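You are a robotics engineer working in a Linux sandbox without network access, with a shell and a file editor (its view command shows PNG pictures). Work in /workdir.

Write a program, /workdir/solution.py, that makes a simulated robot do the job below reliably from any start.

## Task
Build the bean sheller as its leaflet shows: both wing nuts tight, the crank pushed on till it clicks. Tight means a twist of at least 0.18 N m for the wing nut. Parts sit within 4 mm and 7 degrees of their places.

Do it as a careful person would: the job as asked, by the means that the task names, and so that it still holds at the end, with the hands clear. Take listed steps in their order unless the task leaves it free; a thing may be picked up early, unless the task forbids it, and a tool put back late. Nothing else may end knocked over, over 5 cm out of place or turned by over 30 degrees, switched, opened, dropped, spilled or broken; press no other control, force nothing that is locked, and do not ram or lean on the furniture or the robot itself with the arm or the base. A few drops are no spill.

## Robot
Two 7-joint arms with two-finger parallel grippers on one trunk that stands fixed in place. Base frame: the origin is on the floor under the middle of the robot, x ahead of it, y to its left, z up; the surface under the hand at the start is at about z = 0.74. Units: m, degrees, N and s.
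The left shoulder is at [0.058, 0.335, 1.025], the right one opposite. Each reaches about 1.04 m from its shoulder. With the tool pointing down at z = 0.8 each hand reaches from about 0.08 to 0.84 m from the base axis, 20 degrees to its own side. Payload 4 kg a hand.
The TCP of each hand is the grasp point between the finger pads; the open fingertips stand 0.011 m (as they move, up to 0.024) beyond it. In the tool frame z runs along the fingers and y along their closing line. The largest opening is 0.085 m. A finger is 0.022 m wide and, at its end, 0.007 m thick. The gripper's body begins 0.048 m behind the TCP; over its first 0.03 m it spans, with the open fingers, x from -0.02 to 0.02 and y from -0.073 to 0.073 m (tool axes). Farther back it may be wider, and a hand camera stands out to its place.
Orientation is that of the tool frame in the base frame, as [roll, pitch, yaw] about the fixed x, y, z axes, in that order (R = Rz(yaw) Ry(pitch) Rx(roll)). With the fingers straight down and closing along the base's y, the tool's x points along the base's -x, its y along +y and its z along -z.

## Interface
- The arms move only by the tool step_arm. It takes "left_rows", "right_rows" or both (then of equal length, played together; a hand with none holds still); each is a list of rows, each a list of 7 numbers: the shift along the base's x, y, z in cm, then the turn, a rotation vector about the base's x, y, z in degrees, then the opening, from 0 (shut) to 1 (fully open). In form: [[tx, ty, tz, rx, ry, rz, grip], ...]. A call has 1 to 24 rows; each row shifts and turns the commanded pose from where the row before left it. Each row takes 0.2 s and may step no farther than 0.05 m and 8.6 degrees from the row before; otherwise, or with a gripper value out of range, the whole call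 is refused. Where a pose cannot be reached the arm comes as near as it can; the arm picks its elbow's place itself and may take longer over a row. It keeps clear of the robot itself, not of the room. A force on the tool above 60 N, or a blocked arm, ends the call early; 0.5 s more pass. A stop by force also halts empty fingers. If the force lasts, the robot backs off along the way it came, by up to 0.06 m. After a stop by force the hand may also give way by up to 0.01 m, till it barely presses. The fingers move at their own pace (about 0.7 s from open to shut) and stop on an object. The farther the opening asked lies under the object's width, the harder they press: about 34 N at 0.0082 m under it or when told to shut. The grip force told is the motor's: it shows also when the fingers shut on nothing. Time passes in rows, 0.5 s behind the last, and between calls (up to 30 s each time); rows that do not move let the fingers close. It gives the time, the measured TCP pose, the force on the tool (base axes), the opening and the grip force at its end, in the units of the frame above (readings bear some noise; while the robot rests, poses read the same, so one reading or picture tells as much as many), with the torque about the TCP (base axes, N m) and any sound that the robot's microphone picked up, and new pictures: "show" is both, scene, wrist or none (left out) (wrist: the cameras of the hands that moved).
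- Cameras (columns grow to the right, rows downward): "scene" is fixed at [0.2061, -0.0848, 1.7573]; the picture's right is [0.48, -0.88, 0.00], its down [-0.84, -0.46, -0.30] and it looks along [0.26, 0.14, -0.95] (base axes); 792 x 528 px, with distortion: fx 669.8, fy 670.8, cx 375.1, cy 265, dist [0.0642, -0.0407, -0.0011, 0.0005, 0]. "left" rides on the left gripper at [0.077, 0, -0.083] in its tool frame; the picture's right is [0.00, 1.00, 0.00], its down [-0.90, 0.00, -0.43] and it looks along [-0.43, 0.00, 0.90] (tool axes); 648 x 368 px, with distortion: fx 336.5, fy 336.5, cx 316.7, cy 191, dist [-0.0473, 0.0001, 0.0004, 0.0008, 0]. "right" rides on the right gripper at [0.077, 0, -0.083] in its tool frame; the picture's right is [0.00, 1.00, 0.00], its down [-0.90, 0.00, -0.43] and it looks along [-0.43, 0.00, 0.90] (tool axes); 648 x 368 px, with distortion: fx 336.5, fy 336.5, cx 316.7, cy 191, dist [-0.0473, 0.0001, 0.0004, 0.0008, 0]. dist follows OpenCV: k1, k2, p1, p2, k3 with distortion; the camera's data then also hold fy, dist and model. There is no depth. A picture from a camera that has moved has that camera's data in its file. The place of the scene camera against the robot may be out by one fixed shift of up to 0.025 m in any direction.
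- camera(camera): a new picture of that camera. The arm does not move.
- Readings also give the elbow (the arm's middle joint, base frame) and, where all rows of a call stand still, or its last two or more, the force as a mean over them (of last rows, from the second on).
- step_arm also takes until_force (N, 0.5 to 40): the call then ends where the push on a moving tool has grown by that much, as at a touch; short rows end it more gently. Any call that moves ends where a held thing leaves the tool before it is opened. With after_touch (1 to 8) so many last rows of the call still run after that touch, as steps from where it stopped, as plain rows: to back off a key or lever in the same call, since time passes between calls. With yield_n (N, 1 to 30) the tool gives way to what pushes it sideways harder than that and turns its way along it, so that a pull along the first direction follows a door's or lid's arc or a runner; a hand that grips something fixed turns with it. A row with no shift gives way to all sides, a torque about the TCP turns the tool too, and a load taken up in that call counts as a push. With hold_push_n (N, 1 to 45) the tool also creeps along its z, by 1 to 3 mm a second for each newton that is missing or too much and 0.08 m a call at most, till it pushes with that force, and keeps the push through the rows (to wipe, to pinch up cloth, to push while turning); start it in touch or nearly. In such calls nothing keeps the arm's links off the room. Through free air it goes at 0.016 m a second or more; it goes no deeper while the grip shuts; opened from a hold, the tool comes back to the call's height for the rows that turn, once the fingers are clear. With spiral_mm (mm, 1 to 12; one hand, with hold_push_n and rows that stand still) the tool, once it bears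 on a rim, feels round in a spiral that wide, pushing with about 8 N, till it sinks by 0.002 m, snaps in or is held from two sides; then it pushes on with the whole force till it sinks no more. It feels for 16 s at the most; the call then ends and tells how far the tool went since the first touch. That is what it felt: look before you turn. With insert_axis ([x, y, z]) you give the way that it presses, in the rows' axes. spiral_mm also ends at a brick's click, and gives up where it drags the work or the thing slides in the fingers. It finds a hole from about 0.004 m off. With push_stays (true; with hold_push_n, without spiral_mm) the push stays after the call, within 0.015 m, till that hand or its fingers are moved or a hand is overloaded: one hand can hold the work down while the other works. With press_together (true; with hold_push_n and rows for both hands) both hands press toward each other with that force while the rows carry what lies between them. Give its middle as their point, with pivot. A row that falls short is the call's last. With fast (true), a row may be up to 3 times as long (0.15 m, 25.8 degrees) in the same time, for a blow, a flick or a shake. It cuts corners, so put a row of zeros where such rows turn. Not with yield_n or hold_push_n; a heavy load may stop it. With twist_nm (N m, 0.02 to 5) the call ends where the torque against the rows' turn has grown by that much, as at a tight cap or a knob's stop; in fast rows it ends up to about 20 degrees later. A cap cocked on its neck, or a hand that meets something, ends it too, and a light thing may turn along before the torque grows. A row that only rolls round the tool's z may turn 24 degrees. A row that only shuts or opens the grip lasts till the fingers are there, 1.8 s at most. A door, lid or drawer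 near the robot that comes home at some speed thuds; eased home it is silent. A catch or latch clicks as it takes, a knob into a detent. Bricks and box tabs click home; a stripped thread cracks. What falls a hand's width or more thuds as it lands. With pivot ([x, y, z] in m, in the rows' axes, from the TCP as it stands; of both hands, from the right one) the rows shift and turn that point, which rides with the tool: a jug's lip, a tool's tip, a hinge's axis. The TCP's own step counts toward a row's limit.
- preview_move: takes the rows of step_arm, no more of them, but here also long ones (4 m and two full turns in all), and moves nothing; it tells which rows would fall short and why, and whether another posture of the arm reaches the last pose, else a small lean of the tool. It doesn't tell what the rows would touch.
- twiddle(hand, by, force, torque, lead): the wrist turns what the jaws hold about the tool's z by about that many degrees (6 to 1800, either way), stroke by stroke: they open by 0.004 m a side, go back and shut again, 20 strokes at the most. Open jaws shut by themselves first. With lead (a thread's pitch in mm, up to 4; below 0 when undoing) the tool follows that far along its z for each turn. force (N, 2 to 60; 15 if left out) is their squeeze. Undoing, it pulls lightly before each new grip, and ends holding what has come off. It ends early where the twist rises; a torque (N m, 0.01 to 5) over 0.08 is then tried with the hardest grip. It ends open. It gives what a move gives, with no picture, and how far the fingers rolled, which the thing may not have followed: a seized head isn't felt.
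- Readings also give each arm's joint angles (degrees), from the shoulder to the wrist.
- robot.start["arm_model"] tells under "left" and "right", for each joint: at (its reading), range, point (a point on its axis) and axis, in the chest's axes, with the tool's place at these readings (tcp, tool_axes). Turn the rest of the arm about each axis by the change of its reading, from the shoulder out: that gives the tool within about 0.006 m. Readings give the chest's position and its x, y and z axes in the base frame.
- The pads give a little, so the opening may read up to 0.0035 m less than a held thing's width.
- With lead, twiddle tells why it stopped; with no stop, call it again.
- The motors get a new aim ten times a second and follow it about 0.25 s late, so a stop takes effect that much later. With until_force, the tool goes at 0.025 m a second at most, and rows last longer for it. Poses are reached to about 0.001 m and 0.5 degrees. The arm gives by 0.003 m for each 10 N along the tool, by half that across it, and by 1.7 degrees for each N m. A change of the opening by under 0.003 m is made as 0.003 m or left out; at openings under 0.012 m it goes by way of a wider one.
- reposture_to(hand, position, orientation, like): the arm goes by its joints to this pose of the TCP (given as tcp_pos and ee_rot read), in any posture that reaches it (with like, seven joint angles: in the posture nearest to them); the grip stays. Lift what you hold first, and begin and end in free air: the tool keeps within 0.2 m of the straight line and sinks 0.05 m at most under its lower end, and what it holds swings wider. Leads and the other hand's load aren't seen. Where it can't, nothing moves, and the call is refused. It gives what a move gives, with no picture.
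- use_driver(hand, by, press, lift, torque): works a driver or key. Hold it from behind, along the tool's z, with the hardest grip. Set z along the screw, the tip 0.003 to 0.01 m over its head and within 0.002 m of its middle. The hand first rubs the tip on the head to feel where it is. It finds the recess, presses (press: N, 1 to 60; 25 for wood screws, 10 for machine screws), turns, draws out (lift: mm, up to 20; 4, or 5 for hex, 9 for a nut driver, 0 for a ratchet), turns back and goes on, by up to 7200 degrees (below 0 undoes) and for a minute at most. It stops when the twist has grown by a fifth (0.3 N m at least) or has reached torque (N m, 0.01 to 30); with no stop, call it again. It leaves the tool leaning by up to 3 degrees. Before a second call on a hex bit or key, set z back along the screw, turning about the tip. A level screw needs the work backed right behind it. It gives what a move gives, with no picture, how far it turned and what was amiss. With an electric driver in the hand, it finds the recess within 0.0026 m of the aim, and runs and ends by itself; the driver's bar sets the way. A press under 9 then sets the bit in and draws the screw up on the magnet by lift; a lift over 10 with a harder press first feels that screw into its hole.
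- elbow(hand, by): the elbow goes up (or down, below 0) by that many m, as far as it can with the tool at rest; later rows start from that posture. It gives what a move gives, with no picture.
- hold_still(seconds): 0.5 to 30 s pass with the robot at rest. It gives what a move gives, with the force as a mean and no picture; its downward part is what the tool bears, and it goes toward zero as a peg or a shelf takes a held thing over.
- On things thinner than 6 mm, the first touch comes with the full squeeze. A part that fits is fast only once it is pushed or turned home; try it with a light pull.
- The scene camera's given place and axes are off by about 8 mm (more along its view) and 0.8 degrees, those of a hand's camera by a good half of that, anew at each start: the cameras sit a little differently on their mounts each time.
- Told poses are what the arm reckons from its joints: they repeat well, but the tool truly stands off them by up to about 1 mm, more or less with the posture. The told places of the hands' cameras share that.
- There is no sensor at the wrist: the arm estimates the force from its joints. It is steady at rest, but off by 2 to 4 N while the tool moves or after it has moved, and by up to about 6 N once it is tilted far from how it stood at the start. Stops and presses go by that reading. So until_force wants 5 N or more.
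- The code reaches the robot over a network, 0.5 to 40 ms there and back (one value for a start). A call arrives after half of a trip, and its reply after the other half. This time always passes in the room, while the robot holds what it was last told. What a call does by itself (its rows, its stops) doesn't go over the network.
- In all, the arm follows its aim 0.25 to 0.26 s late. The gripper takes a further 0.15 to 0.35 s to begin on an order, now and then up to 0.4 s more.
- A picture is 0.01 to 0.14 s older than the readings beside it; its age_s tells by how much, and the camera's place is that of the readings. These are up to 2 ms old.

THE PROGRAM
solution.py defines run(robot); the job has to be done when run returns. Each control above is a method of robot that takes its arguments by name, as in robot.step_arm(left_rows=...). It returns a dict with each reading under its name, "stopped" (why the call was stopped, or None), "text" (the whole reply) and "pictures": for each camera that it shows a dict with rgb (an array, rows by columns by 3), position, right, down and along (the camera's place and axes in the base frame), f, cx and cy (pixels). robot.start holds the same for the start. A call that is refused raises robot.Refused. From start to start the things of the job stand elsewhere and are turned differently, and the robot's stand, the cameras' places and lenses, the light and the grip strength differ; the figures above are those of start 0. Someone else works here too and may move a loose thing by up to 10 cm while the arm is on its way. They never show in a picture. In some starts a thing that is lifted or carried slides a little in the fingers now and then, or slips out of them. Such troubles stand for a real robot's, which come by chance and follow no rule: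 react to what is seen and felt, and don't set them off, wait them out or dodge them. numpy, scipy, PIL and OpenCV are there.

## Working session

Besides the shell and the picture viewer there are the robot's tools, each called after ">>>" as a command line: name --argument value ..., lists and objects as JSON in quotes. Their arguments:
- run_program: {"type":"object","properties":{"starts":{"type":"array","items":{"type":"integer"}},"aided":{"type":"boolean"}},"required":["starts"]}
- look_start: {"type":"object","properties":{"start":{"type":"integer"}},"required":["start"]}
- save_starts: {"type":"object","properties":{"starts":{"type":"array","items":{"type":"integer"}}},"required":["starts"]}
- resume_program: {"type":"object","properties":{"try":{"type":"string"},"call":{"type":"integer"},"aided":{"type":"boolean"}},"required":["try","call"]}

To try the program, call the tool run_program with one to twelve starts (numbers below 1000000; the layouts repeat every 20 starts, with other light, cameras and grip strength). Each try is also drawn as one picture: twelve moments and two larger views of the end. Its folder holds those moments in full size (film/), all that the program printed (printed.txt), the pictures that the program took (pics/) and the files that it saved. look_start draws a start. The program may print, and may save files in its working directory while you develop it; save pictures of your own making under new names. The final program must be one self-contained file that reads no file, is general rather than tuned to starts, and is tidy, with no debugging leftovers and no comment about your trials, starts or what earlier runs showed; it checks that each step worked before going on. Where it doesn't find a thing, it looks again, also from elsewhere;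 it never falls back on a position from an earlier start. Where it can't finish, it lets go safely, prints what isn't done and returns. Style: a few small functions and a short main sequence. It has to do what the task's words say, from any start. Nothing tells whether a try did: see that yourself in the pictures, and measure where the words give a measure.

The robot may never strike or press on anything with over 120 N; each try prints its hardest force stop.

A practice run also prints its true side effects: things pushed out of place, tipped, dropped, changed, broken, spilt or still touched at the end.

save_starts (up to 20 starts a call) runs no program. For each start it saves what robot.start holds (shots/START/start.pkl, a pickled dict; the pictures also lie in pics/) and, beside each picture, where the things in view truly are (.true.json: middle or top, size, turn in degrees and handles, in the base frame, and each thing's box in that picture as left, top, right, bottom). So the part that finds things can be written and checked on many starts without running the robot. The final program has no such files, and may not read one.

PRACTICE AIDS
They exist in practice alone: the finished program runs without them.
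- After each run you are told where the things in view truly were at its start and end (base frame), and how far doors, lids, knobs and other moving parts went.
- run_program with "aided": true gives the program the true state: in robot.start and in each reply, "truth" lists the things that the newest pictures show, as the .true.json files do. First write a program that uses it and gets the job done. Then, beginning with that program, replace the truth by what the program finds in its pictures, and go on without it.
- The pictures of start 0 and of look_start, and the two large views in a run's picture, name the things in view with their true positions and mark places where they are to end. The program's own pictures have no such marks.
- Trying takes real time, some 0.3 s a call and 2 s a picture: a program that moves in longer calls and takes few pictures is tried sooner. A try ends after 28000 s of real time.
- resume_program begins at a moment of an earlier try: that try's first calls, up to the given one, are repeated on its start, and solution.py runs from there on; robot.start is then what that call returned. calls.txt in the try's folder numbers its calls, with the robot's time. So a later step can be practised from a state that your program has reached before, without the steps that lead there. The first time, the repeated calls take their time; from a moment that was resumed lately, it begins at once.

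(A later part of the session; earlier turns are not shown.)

```bash
cd /workdir/dev; cat src/30_view.py src/35_find.py
```

```text
# ---------------------------------------------------------------- pictures and edge fitting

DIRECTIONS = np.array([(np.cos(a), np.sin(a)) for a in np.arange(8) * np.pi / 8], np.float32)


class View:
    """One picture of a hand camera, freed of lens distortion, with the poses of the camera and of the tool."""

    def __init__(self, picture, tool, mount, opening):
        self.tool, self.mount, self.fingers = tool, mount, fingers(round(opening))
        self.K = np.array([[picture["f"], 0, picture["cx"]], [0, picture.get("fy", picture["f"]), picture["cy"]], [0, 0, 1]])
        self.height, self.width = picture["rgb"].shape[:2]
        dist = np.array(picture.get("dist", np.zeros(5)), float)
        maps = cv2.initUndistortRectifyMap(self.K, dist, None, self.K, (self.width, self.height), cv2.CV_32FC1)
        self.rgb = cv2.remap(np.ascontiguousarray(picture["rgb"]), *maps, cv2.INTER_CUBIC, borderMode=cv2.BORDER_REPLICATE)

    @property
    def camera(self):
        return self.tool @ self.mount

    @property
    def blockers(self):
        return [(self.fingers, self.tool)]

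    @cached_property
    def contrast(self):
        """Brightness and two colour differences, on a scale where shade counts about as much as light."""
        r, g, b = cv2.split(np.sqrt(cv2.GaussianBlur(self.rgb.astype(np.float32), (0, 0), 0.6) + 8) * 20)
        colour = cv2.GaussianBlur(cv2.merge([(r - g) * 1.6, ((r + g) / 2 - b) * 1.4]), (0, 0), 0.5)
        return np.dstack([(r + g + b) / 3, colour])

    @cached_property
    def edge_maps(self):
        """For each of the directions, how much more than its surroundings each pixel looks like an edge across it."""
        gx, gy = (cv2.Sobel(self.contrast, cv2.CV_32F, *order, scale=1 / 8) for order in ((1, 0), (0, 1)))
        xx, xy, yy = (np.einsum("ijk,ijk->ij", a, b) for a, b in ((gx, gx), (gx, gy), (gy, gy)))
        total = xx + yy + 1e-6
        strength = total / (total + 3 + 4 * np.median(total))
        maps = [((xx * c * c + 2 * xy * c * s + yy * s * s) / total) ** 4 * strength for c, s in DIRECTIONS]
        return np.array([cv2.GaussianBlur(m, (0, 0), 0.8) - 0.6 * cv2.blur(m, (13, 13)) for m in maps])

    @cached_property
    def soft_edge_maps(self):
        return np.array([cv2.GaussianBlur(layer, (0, 0), 2) for layer in self.edge_maps])

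    @cached_property
    def tints(self):
        """How much each pixel has each tint, from -1 to 1, judged against the bare wood round it."""
        plain = self.outline([(BOARD, pose())]) > self.outline([(BASE, pose()), (EASEL, pose((150, -20, TABLE))), *self.blockers])
        r, g, b = cv2.split(np.log(cv2.GaussianBlur(self.rgb.astype(np.float32), (0, 0), 0.8) + 6))
        colour = cv2.merge([r - g, g - b, (r + g + b) / 3])
        small, plain = colour[2::4, 2::4], plain[2::4, 2::4]
        wood = np.median(small[plain], axis=0) if plain.sum() > 200 else np.float32([0.12, 0.15, 4.8])
        for _ in range(4):
            bare = plain & (np.abs(small - wood)[..., :2].sum(2) < 0.12)
            change = cv2.GaussianBlur(np.dstack([small - wood, np.ones_like(small[..., 0])]) * bare[..., None], (0, 0), 6)
            wood = wood + change[..., :3] / (change[..., 3:] + 0.1)
        red, yellow, light = cv2.split(colour - cv2.resize(wood, (self.width, self.height)))
        grey = np.minimum((-red - yellow - 0.14) / 0.08, (red + 0.38) / 0.08)
        tints = {"red": (red - 0.3) / 0.15, "green": (-red - 0.35) / 0.1, "yellow": (yellow - 0.17) / 0.1, "steel": grey,
                 "white": np.minimum(grey, light / 0.15), "black": np.minimum(grey, (-light - 0.1) / 0.15)}
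        return {name: np.clip(value, -1, 1) for name, value in tints.items()}

    def outline(self, solids):
        """A mask of the pixels that the solids cover."""
        mask = np.zeros((self.height, self.width), np.uint8)
        for shape, T in solids:
            ahead = apply(inv(self.camera) @ T, shape.corners)[:, 2] > 10
            pixels = np.clip(self.project(apply(T, shape.corners)) * 16, -2 ** 18, 2 ** 18).astype(np.int32)
            for corners, front in zip(np.split(pixels, shape.starts), np.split(ahead, shape.starts)):
                if front.any():
                    cv2.fillConvexPoly(mask, cv2.convexHull(corners[front]), 1, shift=4)
        return mask

    def gather(self, maps, layers, points, shifts):
        """The values of the maps' layers at the points: a row for each point and a column for each shift of it."""
        q, moves = apply(inv(self.camera), points).astype(np.float32), (shifts @ self.camera[:3, :3]).astype(np.float32)
        depth = np.maximum(q[:, 2:] + moves[:, 2], 1)
        u, v = ((q[:, k:k + 1] + moves[:, k]) / depth * float(self.K[k, k]) + float(self.K[k, 2]) for k in (0, 1))
        v = np.clip(v, 0, self.height - 1) + np.float32(layers * self.height).reshape(-1, 1)
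        return cv2.remap(maps.reshape(-1, self.width), u, v, cv2.INTER_LINEAR) if len(points) else u

    def project(self, points):
        q = apply(inv(self.camera), points)
        return q[..., :2] / np.maximum(q[..., 2:], 1) * np.diag(self.K)[:2] + self.K[:2, 2]

    def rays(self, pixels):
        flat = (np.asarray(pixels, float) - self.K[:2, 2]) / np.diag(self.K)[:2]
        return unit(np.insert(flat, 2, 1, axis=-1) @ self.camera[:3, :3].T)

    def on_level(self, pixels, z):
        eye, rays = self.camera[:3, 3], self.rays(pixels)
        return eye + rays * ((z - eye[2]) / np.minimum(rays[..., 2:], -1e-3))

    def covers(self, pixels, margin=4):
        return np.all((pixels > margin) & (pixels < (self.width - 1 - margin, self.height - 1 - margin)), axis=-1)

    def edge_points(self, shape, T, others=(), crude=False):
        """The points and tangents of the shape's edges that this view should show."""
        eye = self.camera[:3, 3]
        local_eye, rows = apply(inv(T), eye), shape.lines
        facing = np.einsum("nkj,nj->nk", rows[:, 6:12].reshape(-1, 2, 3), unit(local_eye - rows[:, :3]))
        rows = rows[np.where(rows[:, 12] > 0, facing[:, 0] * facing[:, 1] < 0, facing.max(1) > 0.05)]
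        rows = rows[self.covers(self.project(apply(T, rows[:, :3])))]
        rows = rows[~shape.hides(rows[:, :3], local_eye)]
        points, tangents = apply(T, rows[:, :3]), rows[:, 3:6] @ T[:3, :3].T
        for other, place in [] if crude else [*others, *self.blockers]:
            sight, centre = unit(points - eye), apply(place, other.centre) - eye
            near = np.flatnonzero(np.linalg.norm(np.cross(sight, centre), axis=1) < other.radius)
            hidden = near[other.hides(apply(inv(place), points[near]), apply(inv(place), eye))]
            points, tangents = np.delete(points, hidden, 0), np.delete(tangents, hidden, 0)
        return points, tangents

    def shows(self, shape, T, others):
        """Whether most of the shape would be in plain sight at T."""
        whole = self.covers(self.project(apply(T, shape.corners))).all()
        return whole and len(self.edge_points(shape, T, others)[0]) > 0.7 * len(self.edge_points(shape, T, crude=True)[0])

    def across(self, points, tangents):
        """Pixels, edge normals in the picture, and the gradients of the pixel offset along these by the points."""
        pixels = self.project(points)
        along = unit(self.project(points + 0.1 * tangents) - pixels)
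        normals = np.c_[-along[:, 1], along[:, 0]]
        q = apply(inv(self.camera), points)
        scaled = normals * np.diag(self.K)[:2] / q[:, 2:]
        return pixels, normals, np.c_[scaled, -np.sum(scaled * q[:, :2], 1) / q[:, 2]] @ self.camera[:3, :3].T

    def shift_scores(self, points, tangents, reach):
        """How well these edges lie on the picture's, for each shift in the picture by up to so many pixels."""
        pixels, normals, _ = self.across(points, tangents)
        padded, total = np.pad(self.edge_maps, ((0, 0), (reach, reach), (reach, reach))), np.zeros((2 * reach + 1,) * 2)
        for (x, y), direction in zip(np.round(pixels).astype(int), np.abs(normals @ DIRECTIONS.T).argmax(1)):
            total += padded[direction, y:y + 2 * reach + 1, x:x + 2 * reach + 1]
        return total

    def find_edges(self, pixels, normals, reach):
        """How far along each normal the best edge lies (pixels), and its strength from 0 to 1."""
        steps = np.arange(-reach - 1, reach + 1.01, 0.5)
        grid = (pixels[:, None] + normals[:, None] * steps[:, None]).astype(np.float32)
        side = np.c_[normals[:, 1], -normals[:, 0]][:, None].astype(np.float32)
        profile = sum(cv2.remap(self.contrast, grid + side * s, None, cv2.INTER_LINEAR, borderMode=cv2.BORDER_REPLICATE)
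                      for s in (-1, 0, 1)) / 3
        slope = np.linalg.norm(profile[:, 2:] - profile[:, :-2], axis=2)
        before, here, after = slope[:, :-2], slope[:, 1:-1], slope[:, 2:]
        strength = here ** 2 / (here ** 2 + 6 ** 2) * ((here >= before) & (here >= after))
        i = np.arange(len(pixels)), np.argmax(strength * np.exp(-0.5 * (steps[2:-2] / (0.7 * reach)) ** 2), axis=1)
        bend = np.minimum(before[i] - 2 * here[i] + after[i], -1e-6)
        return steps[2:-2][i[1]] + np.clip(0.25 * (before[i] - after[i]) / bend, -0.25, 0.25), strength[i]


def edge_terms(view, points, tangents, reach):
    """Points, gradients, pixel offsets and robust weights of the edges found near the given ones."""
    if not len(points):
        return points, points, np.zeros(0), np.zeros(0)
    pixels, normals, gradients = view.across(points, tangents)
    offsets, strength = view.find_edges(pixels, normals, reach)
    return points, gradients, offsets, strength / (1 + (offsets / (0.4 * reach)) ** 2) ** 2


def twist_rows(points, gradients, origin):
    return np.c_[gradients, np.cross(points - origin, gradients)]


def spread(mm, degrees):
    """The stiffness of a prior with these standard deviations (one, or one for each axis)."""
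    return 1 / np.r_[np.broadcast_to(mm, 3), np.radians(np.broadcast_to(degrees, 3))] ** 2


def fit(shape, T, views, others=(), reaches=(6, 6, 4, 4, 3, 2, 2, 2), prior=spread(30, 60), pivot=np.zeros(3)):
    """The pose near T at which the shape's edges lie on those in the views, and the share of them that do."""
    anchor = T = T @ pose(pivot)
    for k, reach in enumerate(reaches):
        if k % 2 == 0:
            seen, seen_at = [view.edge_points(shape, T @ pose(-pivot), others) for view in views], T
        moved = T @ inv(seen_at)
        terms = [edge_terms(view, apply(moved, p), t @ moved[:3, :3].T, reach) for view, (p, t) in zip(views, seen)]
        points, gradients, offsets, weights = map(np.concatenate, zip(*terms))
        J = twist_rows(points, gradients, T[:3, 3])
        JW = J.T * weights * 0.5
        T = twisted(T, np.linalg.solve(JW @ J + np.diag(prior), JW @ offsets + prior * offset(T, anchor)))
    return T @ pose(-pivot), weights.sum() / (len(weights) + 10)


def support(shape, T, views, others=(), shifts=None):
    """How clearly the views show the shape's edges at T; or, more loosely, at each shift of T."""
    total, count = 0, 12
    for view in views:
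        points, tangents = view.edge_points(shape, T, others)
        directions = np.abs(view.across(points, tangents)[1] @ DIRECTIONS.T).argmax(1)
        maps, moves = (view.edge_maps, np.zeros((1, 3))) if shifts is None else (view.soft_edge_maps, shifts)
        total, count = total + view.gather(maps, directions, points, moves).sum(0), count + len(points)
    return (total[0] if shifts is None else total) / count


def locate(shape, trials, shifts, views, others, prior, pivot=np.zeros(3), doubt=0.012):
    """The best fit from the trial poses and their shifts, with its support.

    The first trial is the expected pose; each mm from it counts against a fit by doubt.
    """
    scores = np.array([support(shape, T, views, others, shifts) for T in trials]) - doubt / 3 * np.linalg.norm(shifts, axis=1)
    starts = [trials[0], *(shifted(trials[k], shifts[scores[k].argmax()]) for k in np.argsort(-scores.max(1))[:3])]
    fits = [fit(shape, T, views, others, (5, 4, 3, 3, 2, 2), prior, pivot)[0] for T in starts]
    supports = np.array([support(shape, T, views, others) for T in fits])
    best = np.argmax(supports - [doubt * np.linalg.norm(apply(T - trials[0], shape.corners), axis=1).mean() for T in fits])
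    return fits[best], supports[best]


def shift_terms(views, shape, poses, reach):
    """Like edge_terms for each view, but from the one shift in the picture that suits all these views best."""
    edges = [view.edge_points(shape, T) for view, T in zip(views, poses)]
    scores = sum(view.shift_scores(*seen, reach) for view, seen in zip(views, edges))
    shift = np.array(np.unravel_index(scores.argmax(), scores.shape))[::-1] - reach
    across = [view.across(*seen) for view, seen in zip(views, edges)]
    return [(points, gradients, normals @ shift, np.full(len(points), 0.3)) for (points, _), (_, normals, gradients) in zip(edges, across)]


def calibrate(T, views, reaches=(40, 12, 8, 6, 5, 4, 4, 3, 3, 3, 2, 2, 2, 2)):
    """Fits the base, near T, together with the mount of the camera that took the views; corrects that mount in place."""
    mount, anchor, nominal = views[0].mount, T, views[0].mount.copy()
    stiffness = np.r_[spread((30, 30, 5), (0.05, 0.05, 5)), spread(5, 0.6)]
    for reach in reaches:
        if reach > 6:
            base = [shift_terms([view], BASE, [T], reach)[0] for view in views]
            tips = [shift_terms(views, pad, [view.tool for view in views], reach) for pad in OPEN_PADS]
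        else:
            base = [edge_terms(view, *view.edge_points(BASE, T), reach) for view in views]
            tips = [[edge_terms(view, *view.edge_points(pad, view.tool), reach) for view in views] for pad in OPEN_PADS]
        H, g = np.diag(stiffness), stiffness * np.r_[offset(T, anchor), offset(mount, nominal)]
        for terms in [base, *tips]:
            for view, (points, gradients, offsets, weights) in zip(views, terms):
                by_camera = twist_rows(points, gradients, view.camera[:3, 3]) @ np.kron(np.eye(2), view.tool[:3, :3])
                J = np.c_[twist_rows(points, gradients, T[:3, 3]) * (terms is base), -by_camera]
                JW = J.T * weights * (0.2 if terms is base else 0.4 / len(views))
                H, g = H + JW @ J, g + JW @ offsets
        step = np.linalg.solve(H, g)
        T, mount[:] = twisted(T, step[:6]), twisted(mount, step[6:])
    return T, np.concatenate([weights for *_, weights in base]).mean()


# ---------------------------------------------------------------- finding parts

def grid(*spans):
    return np.stack(np.meshgrid(*spans, indexing="ij"), -1).reshape(-1, len(spans))


def smooth(image, sigma):
    for _ in range(2):
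        image = cv2.blur(image, (1 + 2 * round(1.2 * sigma),) * 2)
    return image


def mat_depth(points):
    """How far inside the mat's rim the points lie, along x and along y."""
    return np.minimum(points[..., :2] - (MAT_X[0], MAT_Y[0]), (MAT_X[1], MAT_Y[1]) - points[..., :2])


def upright(up):
    """The least turn that takes this direction to the vertical."""
    return turn(np.cross(up, Z) + 1e-9 * X, np.degrees(np.arccos(np.clip(up[2], -1, 1))))


def resting(kind, R, point, level):
    """The pose with the middle of the tinted pieces over the point and the lowest corner on the level."""
    return pose(np.r_[(point - R @ kind.patch.centre)[:2], level - (kind.shape.corners @ R[2]).min()], R)


def resting_poses(kind, point):
    """Each way that the part may lie near the point: flat (with its levels) or leaning on the mat's rim."""
    depth, reach = mat_depth(point), min(kind.shape.radius, 30)
    levels = [TABLE] * int(depth.min() < reach) + sorted({MAT, MAT + kind.perch}) * int(depth.min() > -reach)
    levels += [0] * int(BASE.distance(np.r_[point[:2], -1][None])[0] < 0)
    rim = np.eye(3)[depth.argmin()] * np.sign(point[depth.argmin()])
    leans = [turn(np.cross(Z, rim), np.degrees(np.arctan(9 / kind.shape.radius)))] * int(abs(depth.min()) < 0.8 * kind.shape.radius)
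    for up in kind.rests:
        period = 360 / sum(T[:3, :3] @ up @ up > 0.99 for T in kind.alike)
        for yaw in np.linspace(0, period, round(period / np.clip(280 / kind.shape.radius, 5, 15)), endpoint=False):
            R = turn(Z, yaw) @ upright(up)
            yield resting(kind, R, point, 0), levels, False
            yield from ((resting(kind, lean @ R, point, 0), [TABLE + 1], True) for lean in leans)


FLAT, LEANING, ANYHOW = spread((10, 10, 0.5), (0.7, 0.7, 20)), spread((10, 10, 3), (8, 8, 20)), spread(10, 15)


class Search:
    """Looks for one kind of part in some views, leaving out what known things cover."""

    def __init__(self, kind, views, known):
        self.kind, self.views, self.known, self.maps = kind, views, known, {}
        self.free = [1 - cv2.dilate(view.outline(known + view.blockers), np.ones((3, 3), np.uint8)) for view in views]
        for free in self.free:
            free[[0, -1]] = 0
        self.tint = [view.tints[kind.tint] * free for view, free in zip(views, self.free)]

    def edges(self, k, sigma):
        if (k, sigma) not in self.maps:
            layers = np.array([smooth(layer, sigma) for layer in self.views[k].edge_maps])
            self.maps[k, sigma] = (layers * (1 + sigma / 2) - 0.08) * self.free[k]
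        return self.maps[k, sigma]

    def seeds(self, middle, reach):
        """Points within reach of the middle that have the part's tint in all views, the likeliest first."""
        kind, size = self.kind, np.prod(self.kind.patch.high - self.kind.patch.low) ** (1 / 3)
        heights = {round(apply(resting(kind, upright(up), X, level), kind.patch.centre)[2] / 10) * 10
                   for up in kind.rests for level in (TABLE, MAT + kind.perch)}
        cells = grid(*(np.arange(-r, r + 1, 5.0) + m for m, r in zip(middle, reach)), sorted(heights))
        votes, seen = np.zeros(len(cells)), np.full(len(cells), 0.7)
        for view, tint, free in zip(self.views, self.tint, self.free):
            pixels = view.project(cells)
            inside = view.covers(pixels)
            x, y = pixels[inside].astype(int).T
            blur = 0.25 * size * view.K[0, 0] / (view.camera[2, 3] + 40)
            free = np.float32(free * view.outline([(BOARD, pose())]))
            tinted = np.maximum(tint, 0)
            core, halo, weight, edgy = (smooth(image, blur * k)[y, x]
                                        for image, k in ((tinted * free, 1), (tinted, 3), (free, 1), (view.edge_maps.max(0), 2)))
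            votes[inside] += np.sqrt(np.maximum(core - 0.8 * halo, 0) * np.clip(edgy / 0.1, 0, 1))
            seen[inside] += weight * 0.8 + 0.2
        votes /= seen
        while votes.max() > 0.2:
            seed = peak = cells[votes.argmax()]
            for _ in range(3):
                near = np.linalg.norm(cells - seed, axis=1) < kind.patch.radius
                seed = np.average(cells[near], axis=0, weights=votes[near] ** 4)
            votes[np.linalg.norm((cells - peak)[:, :2], axis=1) < 0.7 * size + 8] = 0
            yield seed

    def best_views(self, point, count=4):
        """The indices of the views that show the point most freely and closely."""
        near = point + grid((-1, 0, 1), (-1, 0, 1), (0,)) * 0.6 * self.kind.patch.radius
        worth = [view.gather(np.float32(free), np.zeros(9), near, np.zeros((1, 3))).mean() ** 2 / np.linalg.norm(view.camera[:3, 3] - point)
                 for view, free in zip(self.views, self.free)]
        return [k for k in np.argsort(worth)[::-1][:count] if worth[k] > 0.15 * max(worth)]

    def evidence(self, T, chosen, shifts=np.zeros((1, 3)), most=400, blur=0):
        """For each shift of T, the sums of the edges' and the tint's evidence; and the most that either could be."""
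        sums, full, centre = np.zeros((2, len(shifts))), np.full(2, 1e-6), apply(T, self.kind.patch.centre)
        for k in chosen:
            view = self.views[k]
            scale = view.K[0, 0] / np.linalg.norm(view.camera[:3, 3] - centre)
            points, tangents = view.edge_points(self.kind.shape, T, crude=True)
            step = 1 + len(points) // most
            directions = np.abs(view.across(points[::step], tangents[::step])[1] @ DIRECTIONS.T).argmax(1)
            sums[0] += view.gather(self.edges(k, round(blur * 336 / (view.camera[2, 3] + 40))), directions, points[::step], shifts).sum(0) * step * self.kind.shape.spacing * scale
            stride = max(2, round(scale * self.kind.patch.radius / (0.4 * np.sqrt(most))))
            inside = view.on_level(np.argwhere(view.outline([(self.kind.patch, T)])[::stride, ::stride])[:, ::-1] * stride, centre[2])
            sums[1] += view.gather(self.tint[k], np.zeros(len(inside)), inside, shifts).sum(0) * stride ** 2 / scale / 16
            full += len(points) * self.kind.shape.spacing * scale, len(inside) * stride ** 2 / scale / 16
        return sums, full

    def place(self, seed, reach=None):
        """The pose near the seed that suits the views best, its score, and how well edges and tint agree with it."""
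        kind, chosen = self.kind, self.best_views(seed)
        span = np.arange(-1, 1.01, 1 / 7) * (reach or np.clip(0.5 * kind.shape.radius, 10, 24))
        trials = []
        for T, levels, leaning in resting_poses(kind, seed):
            shifts = grid(levels, span, span)[:, ::-1]
            scores = self.evidence(T, chosen[:3], shifts, 120, 0.3 * (span[1] - span[0]))[0].sum(0)
            trials += [(row.max(), shifted(T, moves[row.argmax()]), leaning)
                       for row, moves in zip(np.split(scores, len(levels)), np.split(shifts, len(levels)))]
        results = [self.settle(T, chosen, LEANING if leaning else FLAT) for _, T, leaning in sorted(trials, key=lambda trial: -trial[0])[:8]]
        best = max(results, key=lambda result: result[0])
        return max(best, self.settle(best[1], chosen, ANYHOW), key=lambda result: result[0])

    def settle(self, T, chosen, prior):
        T = fit(self.kind.shape, T, [self.views[k] for k in chosen], self.known, (6, 4, 3, 3, 2, 2), prior)[0]
        sums, full = self.evidence(T, chosen)
        return sums.sum() * (1 if prior is FLAT else 0.95), T, sums[:, 0] / full


def find_leaflet(views):
    """The leaflet's pose and the share of its edges that the views bear out."""
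    search, fits = Search(LEAFLET, views, [(BASE, pose())]), []
    trials = [pose((170, 20, TABLE), turn(Z, yaw)) for yaw in range(-14, 15, 2)]
    shifts = grid(np.arange(-120, 121, 4), np.arange(-51, 52, 3), [0])[:, (1, 0, 2)]
    scores = np.array([search.evidence(T, range(len(views)), shifts, 150, 1.5)[0].T @ (1, 0.2) for T in trials])
    for _ in range(8):
        k, i = np.unravel_index(scores.argmax(), scores.shape)
        fits.append(fit(SHEET, shifted(trials[k], shifts[i]), views, prior=spread((10, 10, 0.3), (0.1, 1, 5))))
        scores[:, np.abs(shifts[:, 1] - shifts[i, 1]) < 9] = -np.inf
    return max(fits, key=lambda result: result[1])
```

```bash
cd /workdir/dev; cat src/40_kin.py src/50_arm.py src/60_bench.py
```

```text
# ---------------------------------------------------------------- arm kinematics

SWINGS = np.arange(-84, 85, 6)


def spin(axis, angles):
    """Rotation matrices about the axis 1 (y) or 2 (z) for an array of angles in radians."""
    i, j = (2, 0) if axis == 1 else (0, 1)
    R = np.zeros(np.shape(angles) + (3, 3))
    R[..., axis, axis], R[..., i, i], R[..., j, j] = 1, np.cos(angles), np.cos(angles)
    R[..., j, i], R[..., i, j] = np.sin(angles), -np.sin(angles)
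    return R


class Chain:
    """An arm with a ball shoulder, an elbow and a ball wrist, taken from the robot's own description.

    frame is the pose of the robot's base on the bench, as this arm reckons it.
    """

    def __init__(self, model, chest):
        T, points, axes = pose(np.array(chest) * 1000), [], []
        for angle, point, axis in zip(model["at"], np.array(model["point"]) * 1000, model["axis"]):
            points.append(apply(T, point))
            axes.append(T[:3, :3] @ axis)
            T = T @ pose(point - turn(axis, -angle) @ point, turn(axis, -angle))
        self.points, self.axes = np.array(points), np.round(axes)
        self.home = T @ pose(np.array(model["tcp"]) * 1000, Rotation.from_matrix(np.array(model["tool_axes"]).T).as_matrix())
        self.limits, self.signs = np.array(model["range"]), self.axes.sum(1)
        self.shoulder = np.r_[points[0][:2], points[1][2]]
        self.upper, self.fore, self.hand = np.diff([points[1][2], points[3][2], points[5][2], self.home[2, 3]])
        self.frame = pose(-np.array(FIRST_GUESS))

    def forward(self, joints):
        """The tool's pose, and a point on each joint's axis with that axis."""
        T, points, axes = self.frame, [], []
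        for angle, point, axis in zip(joints, self.points, self.axes):
            points.append(apply(T, point))
            axes.append(T[:3, :3] @ axis)
            R = turn(axis, angle)
            T = T @ pose(point - R @ point, R)
        return T @ self.home, np.array(points), np.array(axes)

    def follow(self, joints, target, steps=4):
        """The joint angles at the target, reached with the least joint motion."""
        for k in range(steps + 2):
            T, points, axes = self.forward(joints)
            J = np.r_[np.cross(axes, T[:3, 3] - points).T / 1000, axes.T]
            twist = offset(T, target) * np.repeat([0.001, 1], 3) / max(1, steps - k)
            joints = joints + np.degrees(J.T @ np.linalg.solve(J @ J.T + 1e-5 * np.eye(6), twist))
        return joints

    def postures(self, T):
        """Rough joint angles that bring the tool to T, four for each elbow swing, and the elbow's places; None out of reach."""
        T = inv(self.frame) @ T
        span = T[:3, 3] - self.hand * T[:3, 2] - self.shoulder
        length = np.linalg.norm(span)
        along = (length ** 2 + self.upper ** 2 - self.fore ** 2) / (2 * length)
        if abs(along) >= self.upper:
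            return None
        side = unit(np.cross(Z, span))
        swing = np.radians(SWINGS)[:, None]
        upper = unit(span) * along + np.sqrt(self.upper ** 2 - along ** 2) * (np.cos(swing) * np.cross(unit(span), side) + np.sin(swing) * side)

        def aim(v):
            return np.arctan2(v[:, 1], v[:, 0]), np.arccos(np.clip(unit(v)[:, 2], -1, 1))

        a1, a2 = aim(upper)
        R = spin(2, a1) @ spin(1, a2)
        a3, a4 = aim(np.einsum("nji,nj->ni", R, span - upper))
        R = (R @ spin(2, a3) @ spin(1, a4)).transpose(0, 2, 1) @ T[:3, :3] @ self.home[:3, :3].T
        a5, a6 = aim(R[:, :, 2])
        q = np.degrees([a1, a2, a3, a4, a5, a6, np.arctan2(R[:, 2, 1], -R[:, 2, 0])]).T
        q = np.r_[q, q * (1, -1, 1, 1, 1, 1, 1) + (180, 0, 180, 0, 0, 0, 0)]
        q = np.r_[q, q * (1, 1, 1, 1, 1, -1, 1) + (0, 0, 0, 0, 180, 0, 180)]
        return (q * self.signs + 180) % 360 - 180, apply(self.frame, self.shoulder + upper)

    def slack(self, joints):
        """How far the joint nearest to an end of its range is from it."""
        return np.minimum(joints - self.limits[:, 0], self.limits[:, 1] - joints).min(-1)


# ---------------------------------------------------------------- moving an arm

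class Snag(Exception):
    """A step did not work."""


def hand_at(T, opening):
    return [(fingers(round(opening)), T), (HAND, T)]


LINK_RADII = np.repeat([65, 50], [10, 2])


def links(shoulder, elbows, wrist, tool):
    """Points along the upper arm, the forearm and the wrist, for each elbow place."""
    t = np.linspace(0, 1, 6)[1:, None, None]
    return np.concatenate([shoulder + t * (elbows - shoulder), elbows + t * (wrist - elbows),
                           wrist + t[:2] * (tool - wrist) + 0 * elbows])


class Arm:
    """One arm with its hand and camera. While it has a load, hold is that part's pose in the tool's frame."""

    def __init__(self, bench, name):
        self.bench, self.robot, self.name = bench, bench.robot, name
        self.side = 1 if name == "left" else -1
        self.chain = Chain(bench.robot.start["arm_model"][name], bench.robot.start["chest position"])
        self.mount, self.opening, self.load, self.hold, self.snags = CAMERA.copy(), WIDEST, None, None, []

    def read(self, what):
        return np.array(self.bench.reading[f"{self.name}_{what}"])

    @property
    def tool(self):
        return self.chain.frame @ pose(self.read("tcp_pos") * 1000, Rotation.from_euler("xyz", self.read("ee_rot"), degrees=True).as_matrix())

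    @property
    def joints(self):
        return self.read("joint angles")

    @property
    def width(self):
        return float(self.read("gripper_width")) * 1000

    @property
    def force(self):
        return self.chain.frame[:3, :3] @ self.read("ft_force")

    @property
    def twist(self):
        """The torque against a turn about the tool's axis, in N m."""
        return -self.tool[:3, 2] @ self.chain.frame[:3, :3] @ self.read("wrist_torque")

    @property
    def carried(self):
        return self.tool @ self.hold

    @property
    def pinching(self):
        return self.width > self.opening + 1.7

    @property
    def other(self):
        return next(arm for arm in self.bench.arms if arm is not self)

    @property
    def home(self):
        return self.chain.frame @ pose((330, self.side * 370, 1080), turn(Z, -self.side * 20) @ DOWN)

    def body(self, T):
        """The hand, with what it holds, at the tool pose T."""
        return hand_at(T, self.width) + ([(self.load.kind.shape, T @ self.hold)] if self.load else [])

    def look(self):
        return View(self.robot.camera(camera=self.name)["pictures"][self.name], self.tool, self.mount, self.width)

    def play(self, twists, **options):
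        """Plays a row for each twist; tells why it was stopped, if it was."""
        to_base = self.chain.frame[:3, :3].T
        rows = [np.r_[to_base @ twist[:3] / 10, np.degrees(to_base @ twist[3:]), self.opening / WIDEST].tolist() for twist in twists]
        for first in range(0, len(rows), 24):
            self.bench.reading = self.robot.step_arm(**{f"{self.name}_rows": rows[first:first + 24]}, **options)
            if self.load and not self.pinching:
                raise Snag(f"the {self.load.kind.name} has left the fingers")
            if self.bench.reading["stopped"]:
                return self.bench.reading["stopped"]
        return None

    def step(self, target, mm=40, degrees=8, **options):
        """Goes straight to the target by at most so much a row; tells why it was stopped, if it was."""
        distance, angle = apart(self.tool, target)
        count = int(np.ceil(max(distance / mm, angle / degrees, 1)))
        return self.play([offset(self.tool, target) / count] * count + [np.zeros(6)], **options)

    def roll(self, degrees, rate, sink=0, **options):
        """Turns the tool about its own axis by at most rate degrees a row; tells why it was stopped, if it was."""
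        count, axis = int(np.ceil(abs(degrees) / rate)), self.tool[:3, 2]
        return self.play([np.r_[axis * sink, axis * np.radians(degrees)] / count] * count + [np.zeros(6)], **options)

    def carry(self, goal, mm, **options):
        return self.step(goal @ inv(self.hold), mm, **options)

    def move(self, target, mm=30, **options):
        for _ in range(3):
            if stopped := self.step(target, mm, **options):
                raise Snag(stopped)
            if apart(self.tool, target)[0] < 4:
                return
        raise Snag(f"the {self.name} hand fell short")

    def relax(self):
        """Gives way to whatever presses on the tool."""
        for _ in range(3):
            if np.linalg.norm(self.force) > 7:
                self.play([np.r_[self.force * 0.15, 0, 0, 0], np.zeros(6)])

    def settle(self, target):
        """Takes up what the joints' play has left of the way to the target."""
        for _ in range(4):
            if np.any(np.array(apart(self.tool, target)) > (0.2, 0.15)):
                self.move(target)

    def grip(self, opening):
        self.opening = float(np.clip(opening, 0, WIDEST))
        self.play([np.zeros(6)])

    def reposture(self, target, joints, splits=3):
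        T = inv(self.chain.frame) @ target
        try:
            self.bench.reading = self.robot.reposture_to(hand=self.name, position=(T[:3, 3] / 1000).tolist(), like=joints.tolist(),
                                                         orientation=Rotation.from_matrix(T[:3, :3]).as_euler("xyz", degrees=True).tolist())
        except self.robot.Refused as refusal:
            if not splits:
                raise Snag(str(refusal)) from None
            halfway = (self.joints + joints) / 2
            self.reposture(self.chain.forward(halfway)[0], halfway, splits - 1)
            return self.reposture(target, joints, splits - 1)
        if self.bench.reading["stopped"]:
            raise Snag(self.bench.reading["stopped"])

    def link_room(self, elbows, T):
        """The gap between the arm's links and large things or the other arm at its home, for each elbow place."""
        points = links(apply(self.chain.frame, self.chain.shoulder), elbows, backed(T, self.chain.hand)[:3, 3], T[:3, 3])
        home = self.other.home
        gaps = [np.linalg.norm(points[:, :, None] - home[:3, 3] - np.outer(range(0, 401, 80), Z), axis=3).min(2) - 70]
        gaps += [shape.distance(apply(inv(place), points.reshape(-1, 3))).reshape(points.shape[:2]) for shape, place in self.bench.tall()]
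        return np.min(gaps - LINK_RADII[:, None], axis=(0, 1))

    def reach(self, poses):
        """The cost of the best posture that serves for all these poses, and its joint angles at the first of them."""
        across = -self.side * apply(inv(self.chain.frame), poses[0][:3, 3])[1]
        cost, first = np.tile((SWINGS / 50) ** 2, 4) + max(0, across - 80) / 50, None
        for T in poses:
            if (fan := self.chain.postures(T)) is None:
                return np.inf, None
            q, room = fan[0], np.tile(self.link_room(fan[1], T), 4)
            first = q if first is None else first
            margins = np.c_[(self.chain.slack(q) - 5) / 20, (q[:, 3] - 16) / 25, (np.abs(q[:, 5]) - 8) / 20, room / 40]
            cost = cost + (4 * np.maximum(0, 1 - margins) ** 2).sum(1) / len(poses)
            cost[(margins.min(1) < 0) | (np.abs(q - first).max(1) > 120)] = np.inf
        cost = cost + np.abs(first - self.joints) @ (1, 1, 1, 1, 2, 2, 0.5) / 400
        return cost.min(), first[np.argmin(cost)] if np.isfinite(cost.min()) else None

    def wariness(self, T):
        """The cost of trying again a tool pose at which this arm has met a snag."""
        return 4 * sum(np.all(np.array(apart(T, snag)) < (25, 25)) for snag in self.snags)

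    def clear_swing(self, start, end, solids, gap):
        """Whether the hand and the links stay clear while the joints turn evenly from start to end."""
        for joints in np.linspace(start, end, 3 + int(np.abs(end - start).max() / 3))[1:-1]:
            T, points, _ = self.chain.forward(joints)
            if clearance(self.body(T), solids, gap) < gap or self.link_room(points[3:4], T)[0] < -10:
                return False
        return True

    def raised(self, T, joints, solids):
        """Poses above T that are well clear of the solids, with their heights and joint angles; drawn in where out of reach."""
        start = T
        for height in (0, 25, 50, 80, 115, 155, 200, 250):
            T = shifted(T, Z * (start[2, 3] + height - T[2, 3]))
            span = backed(T, self.chain.hand)[:3, 3] - apply(self.chain.frame, self.chain.shoulder)
            T = shifted(T, -unit(span * (1, 1, 0)) * max(0, np.linalg.norm(span) - 0.987 * (self.chain.upper + self.chain.fore)) * (height > 25))
            joints = self.chain.follow(joints, T)
            if self.chain.slack(joints) < 2 or apart(self.chain.forward(joints)[0], T)[0] > 1:
                return
            if height and clearance(hand_at(T, self.width), solids, 0.1) < -1.5:
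                return
            if clearance(self.body(T), solids, 14) >= 14:
                yield height, T, joints

    def route(self, target, joints, beside=()):
        """The lowest clear way to the target: up, across by the joints, down; above all loose parts if it can be."""
        solids = [*self.bench.solids(), *beside]
        ways = sorted(itertools.product(self.raised(self.tool, self.joints, solids), self.raised(target, joints, solids)),
                      key=lambda way: way[0][0] + way[1][0] + max(way[0][0], way[1][0]))
        for obstacles in (self.bench.halos() + solids, solids):
            for (_, up, q0), (_, over, q1) in ways:
                if self.clear_swing(q0, q1, obstacles, 13):
                    return up, over, q1
        return None

    def travel(self, target, joints=None, alone=True):
        """Goes to the target by a clear way; the other arm makes room first, if this one is to work alone."""
        joints = self.reach([target])[1] if joints is None else joints
        if joints is None or not (way := self.route(target, joints, () if alone else self.other.body(self.other.tool))):
            raise Snag(f"no clear way for the {self.name} hand")
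        up, over, joints = way
        if alone:
            self.other.park()
        if apart(self.tool, up)[0] > 1:
            self.move(up)
        self.reposture(over, joints)
        if apart(self.tool, target)[0] > 3:
            self.move(target)

    def look_at(self, point, distance, yaw=0, lean=0):
        """A view of the point from about that distance and side, or as near to that as the arm can get."""
        changes = itertools.product((0, 40, -40, 90), (0, 20, -20, 45, -45), (0, -12, 12, -25))
        for further, swung, leant in sorted(changes, key=lambda c: abs(c[0]) / 2 + abs(c[1]) + 1.5 * abs(c[2])):
            R = turn(Z, yaw + swung) @ turn(Y, lean + leant) @ DOWN
            T = pose(point - R @ (CAMERA[:3, 3] + (distance + further) * unit(np.array([-0.33, 0, 0.94]))), R)
            cost, joints = self.reach([T])
            if cost < 7 and clearance(self.body(T), self.bench.solids(), 15) >= 15 and self.route(T, joints):
                self.travel(T, joints)
                return self.look()
        raise Snag(f"the {self.name} hand cannot get a view")

    def park(self):
        if apart(self.tool, self.home)[0] > 8:
            self.travel(self.home, alone=False)


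# ---------------------------------------------------------------- keeping track of the bench

BASE_VIEWS = [((10, 10, 40), 290, -20, 20), ((10, 10, 40), 290, -75, -12), ((10, 10, 40), 290, 35, -12)]
SIDE_VIEWS = [((-110, 290, 0), 330, 0, 15), ((110, 300, 0), 330, 0, 5), ((-150, 60, 0), 330, -30, 10),
              ((0, 300, 0), 330, 50, -5), ((110, 280, 0), 300, -40, -5)]
SEEN = 0.11


class Part:
    """A part, its pose, whether that has been seen from close by, and the seat that it has been put in, if any."""

    def __init__(self, kind, T):
        self.kind, self.T, self.studied, self.seat = kind, T, False, None

    @property
    def centre(self):
        return apply(self.T, self.kind.shape.centre)


def levelled(kind, T):
    """T, with a round part rolled about its axis till its X axis is level, or square to the mat if it stands upright."""
    if kind.round_about is None:
        return T
    axis = T[:3, :3] @ kind.round_about
    level = unit(np.cross(axis, Z if abs(axis[2]) < 0.97 else Y))
    return pose(T[:3, 3], np.c_[level, np.cross(level, axis), axis] @ [X, np.cross(X, kind.round_about), kind.round_about])


class Bench:
    """What is known of the things on the table."""

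    def __init__(self, robot):
        self.robot, self.reading = robot, robot.start
        self.arms = [Arm(self, "left"), Arm(self, "right")]
        self.leaflet, self.parts = pose((135, 20, TABLE)), []

    def loose(self, kind=None):
        held = [arm.load for arm in self.arms]
        return [part for part in self.parts if not part.seat and part not in held and kind in (None, part.kind)]

    def missing(self):
        return list((Counter(KIT) - Counter(part.kind for part in self.parts)).elements())

    def large(self):
        return [(ROOM, pose()), (BOARD, pose()), (EASEL, self.leaflet)]

    def tall(self):
        """What the arms' links have to keep off."""
        return [*self.large(), (SHELLER, pose()), *((part.kind.shape, part.T) for part in self.loose() if part.centre[2] > 0 and not part.kind.perch)]

    def things(self, but=None):
        skip = [but, *(arm.load for arm in self.arms)]
        return [(part.kind.shape, part.T) for part in self.parts if part not in skip]

    def fixtures(self, but=None):
        """The base and the parts in their seats."""
        return [(BASE, pose()), *((part.kind.shape, part.T) for part in self.parts if part.seat and part is not but)]

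    def solids(self, but=None):
        return [(BASE, pose()), *self.things(but), *self.large(), (STANDS, pose())]

    def halos(self):
        """The room that loose parts may take up if someone has moved them."""
        tops = [(part.centre[:2], apply(part.T, part.kind.shape.corners)[:, 2].max()) for part in self.loose()]
        return [(HALO, pose((*at, top))) for at, top in tops] + [(UNSEEN, pose())] * bool(self.missing())

    def views(self, arm, spots):
        """The views of these spots on the arm's side that it can get."""
        views = []
        for (x, y, z), distance, yaw, lean in spots:
            with suppress(Snag):
                views.append(arm.look_at(np.array([x, y * arm.side, z]), distance, yaw * arm.side, lean))
        return views

    def find_base(self):
        """Moves both arms' idea of the bench roughly onto the largest green patch."""
        for spot in ((0, 0, 0), (-60, 120, 0), (-60, -120, 0)):
            view = self.arms[0].look_at(np.array(spot), 400, 0, 10)
            r, g, b = cv2.split(view.rgb.astype(float))
            green = cv2.morphologyEx(np.uint8((g > 1.25 * r) & (g > b)), cv2.MORPH_OPEN, np.ones((3, 3)))
            count, labels, stats, _ = cv2.connectedComponentsWithStats(green)
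            if count > 1:
                points = view.on_level(np.argwhere(labels == 1 + stats[1:, 4].argmax())[:, ::-1], 0)
                low, high = np.percentile(points, (1, 99), axis=0)
                if np.all(high[:2] - low[:2] > 130):
                    for arm in self.arms:
                        arm.chain.frame = shifted(arm.chain.frame, (BASE.centre - (low + high) / 2) * (1, 1, 0))
                    return
        raise Snag("the sheller's base is not in sight")

    def align(self, arm):
        """Ties the arm and its camera exactly to the base; gives the views that it took."""
        for spots in (BASE_VIEWS, [(point, distance - 40, yaw + 15, lean) for point, distance, yaw, lean in BASE_VIEWS]):
            arm.mount[:] = CAMERA
            if len(views := self.views(arm, spots)) > 1:
                T, share = calibrate(pose(), views)
                note("align", arm.name, T[:3, 3], share)  # dev
                if share > 0.3:
                    arm.chain.frame = inv(T) @ arm.chain.frame
                    for view in views:
                        view.tool = inv(T) @ view.tool
                    return views
        raise Snag(f"the {arm.name} camera cannot make out the base")

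    def survey(self):
        """Finds the base, the leaflet and the parts."""
        for arm in self.arms:
            arm.grip(WIDEST)
        self.find_base()
        views = [view for arm in self.arms for view in self.align(arm) + self.views(arm, SIDE_VIEWS)]
        leaflet, share = find_leaflet(views)
        note("leaflet", leaflet[:3, 3], share)  # dev
        self.leaflet = leaflet if share > 0.3 else self.leaflet
        self.search(views)

    def search(self, views, on_base=False):
        """Looks for the missing parts in the views."""
        for kind in self.missing():
            search = Search(kind, views, [(EASEL, self.leaflet), *self.things(), *[(BASE, pose())] * (not on_base)])
            results = []
            for seed in itertools.islice(search.seeds((30, 0), (280, 540)), 8):
                results.append(search.place(seed))
                if np.all(results[-1][2] > (0.17, 0.2)):
                    break
            if results := [result for result in results if result[2][0] > SEEN]:
                self.parts.append(Part(kind, levelled(kind, max(results, key=lambda result: result[0])[1])))
                note("found", kind.name, show(self.parts[-1].T), max(results, key=lambda result: result[0])[2])  # dev

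    def check(self, part, T, views, prior):
        """The part's pose near T as the views show it, and how well its edges agree."""
        search = Search(part.kind, views, self.things(part))
        if not (chosen := search.best_views(apply(T, part.kind.patch.centre))):
            return T, 0
        _, T, (edges, _) = search.settle(T, chosen, prior)
        return T, edges

    def study(self, part):
        """Makes sure, from close by, how the part lies; tells whether it is still there."""
        (x, y, z), size = part.centre, part.kind.shape.radius
        spots = [((x, abs(y), z), 150 + 1.5 * size, yaw, -10) for yaw in (-50, 40)]
        if views := self.views(self.arms[int(y < 0)], spots):
            search, centre = Search(part.kind, views, self.things(part)), apply(part.T, part.kind.patch.centre)
            known, rival = search.settle(part.T, range(len(views)), FLAT), search.place(centre, 8)
            _, T, (edges, _) = rival if rival[0] > 1.04 * known[0] else known
            note("studied", part.kind.name, known[0], known[2], rival[0], rival[2], show(T @ inv(part.T))[3:], wrong(part, T))  # dev
            if edges < SEEN:
                return False
            part.T = levelled(part.kind, T)
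        part.studied = True
        return True

    def candidates(self, kind):
        """The loose parts of this kind, seen from close by; only one that has come to lie on the base, if there is such."""
        for _ in range(4):
            gone = [part for part in self.loose(kind) if not part.studied and not self.study(part)]
            if not gone and (parts := self.loose(kind)):
                return [part for part in parts if BASE.distance(np.r_[part.centre[:2], -1][None])[0] < 0] or parts
            self.parts = [part for part in self.parts if part not in gone]
            self.look_around(gone[0].centre if gone else np.zeros(3))
        raise Snag(f"the {kind.name} cannot be found")

    def review(self, views):
        """Forgets the loose parts that the views no longer show in their places, and looks for all that are missing."""
        for part in self.loose():
            showing = [view for view in views if view.shows(part.kind.shape, part.T, self.things(part))]
            if showing and self.check(part, part.T, showing, FLAT)[1] < SEEN:
                note("gone", part.kind.name)  # dev
                self.parts.remove(part)
        self.search(views)

    def look_around(self, point):
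        """Brings the loose parts up to date near the point, and everywhere if some are still missing then."""
        near = self.arms[int(point[1] < 0)]
        x, y = np.clip(point[0], -170, 150), abs(point[1])
        rounds = [[(near, [((x, y, 0), 300, yaw, lean) for yaw, lean in ((0, 10), (-50, -5), (50, -5))])],
                  [(arm, BASE_VIEWS + SIDE_VIEWS) for arm in (near, near.other)]]
        for looks in rounds:
            for arm in self.arms:
                arm.grip(WIDEST)
            views = [view for arm, spots in looks for view in self.views(arm, spots)]
            self.review(views)
            self.search(views, on_base=True)
            if not self.missing():
                return
```

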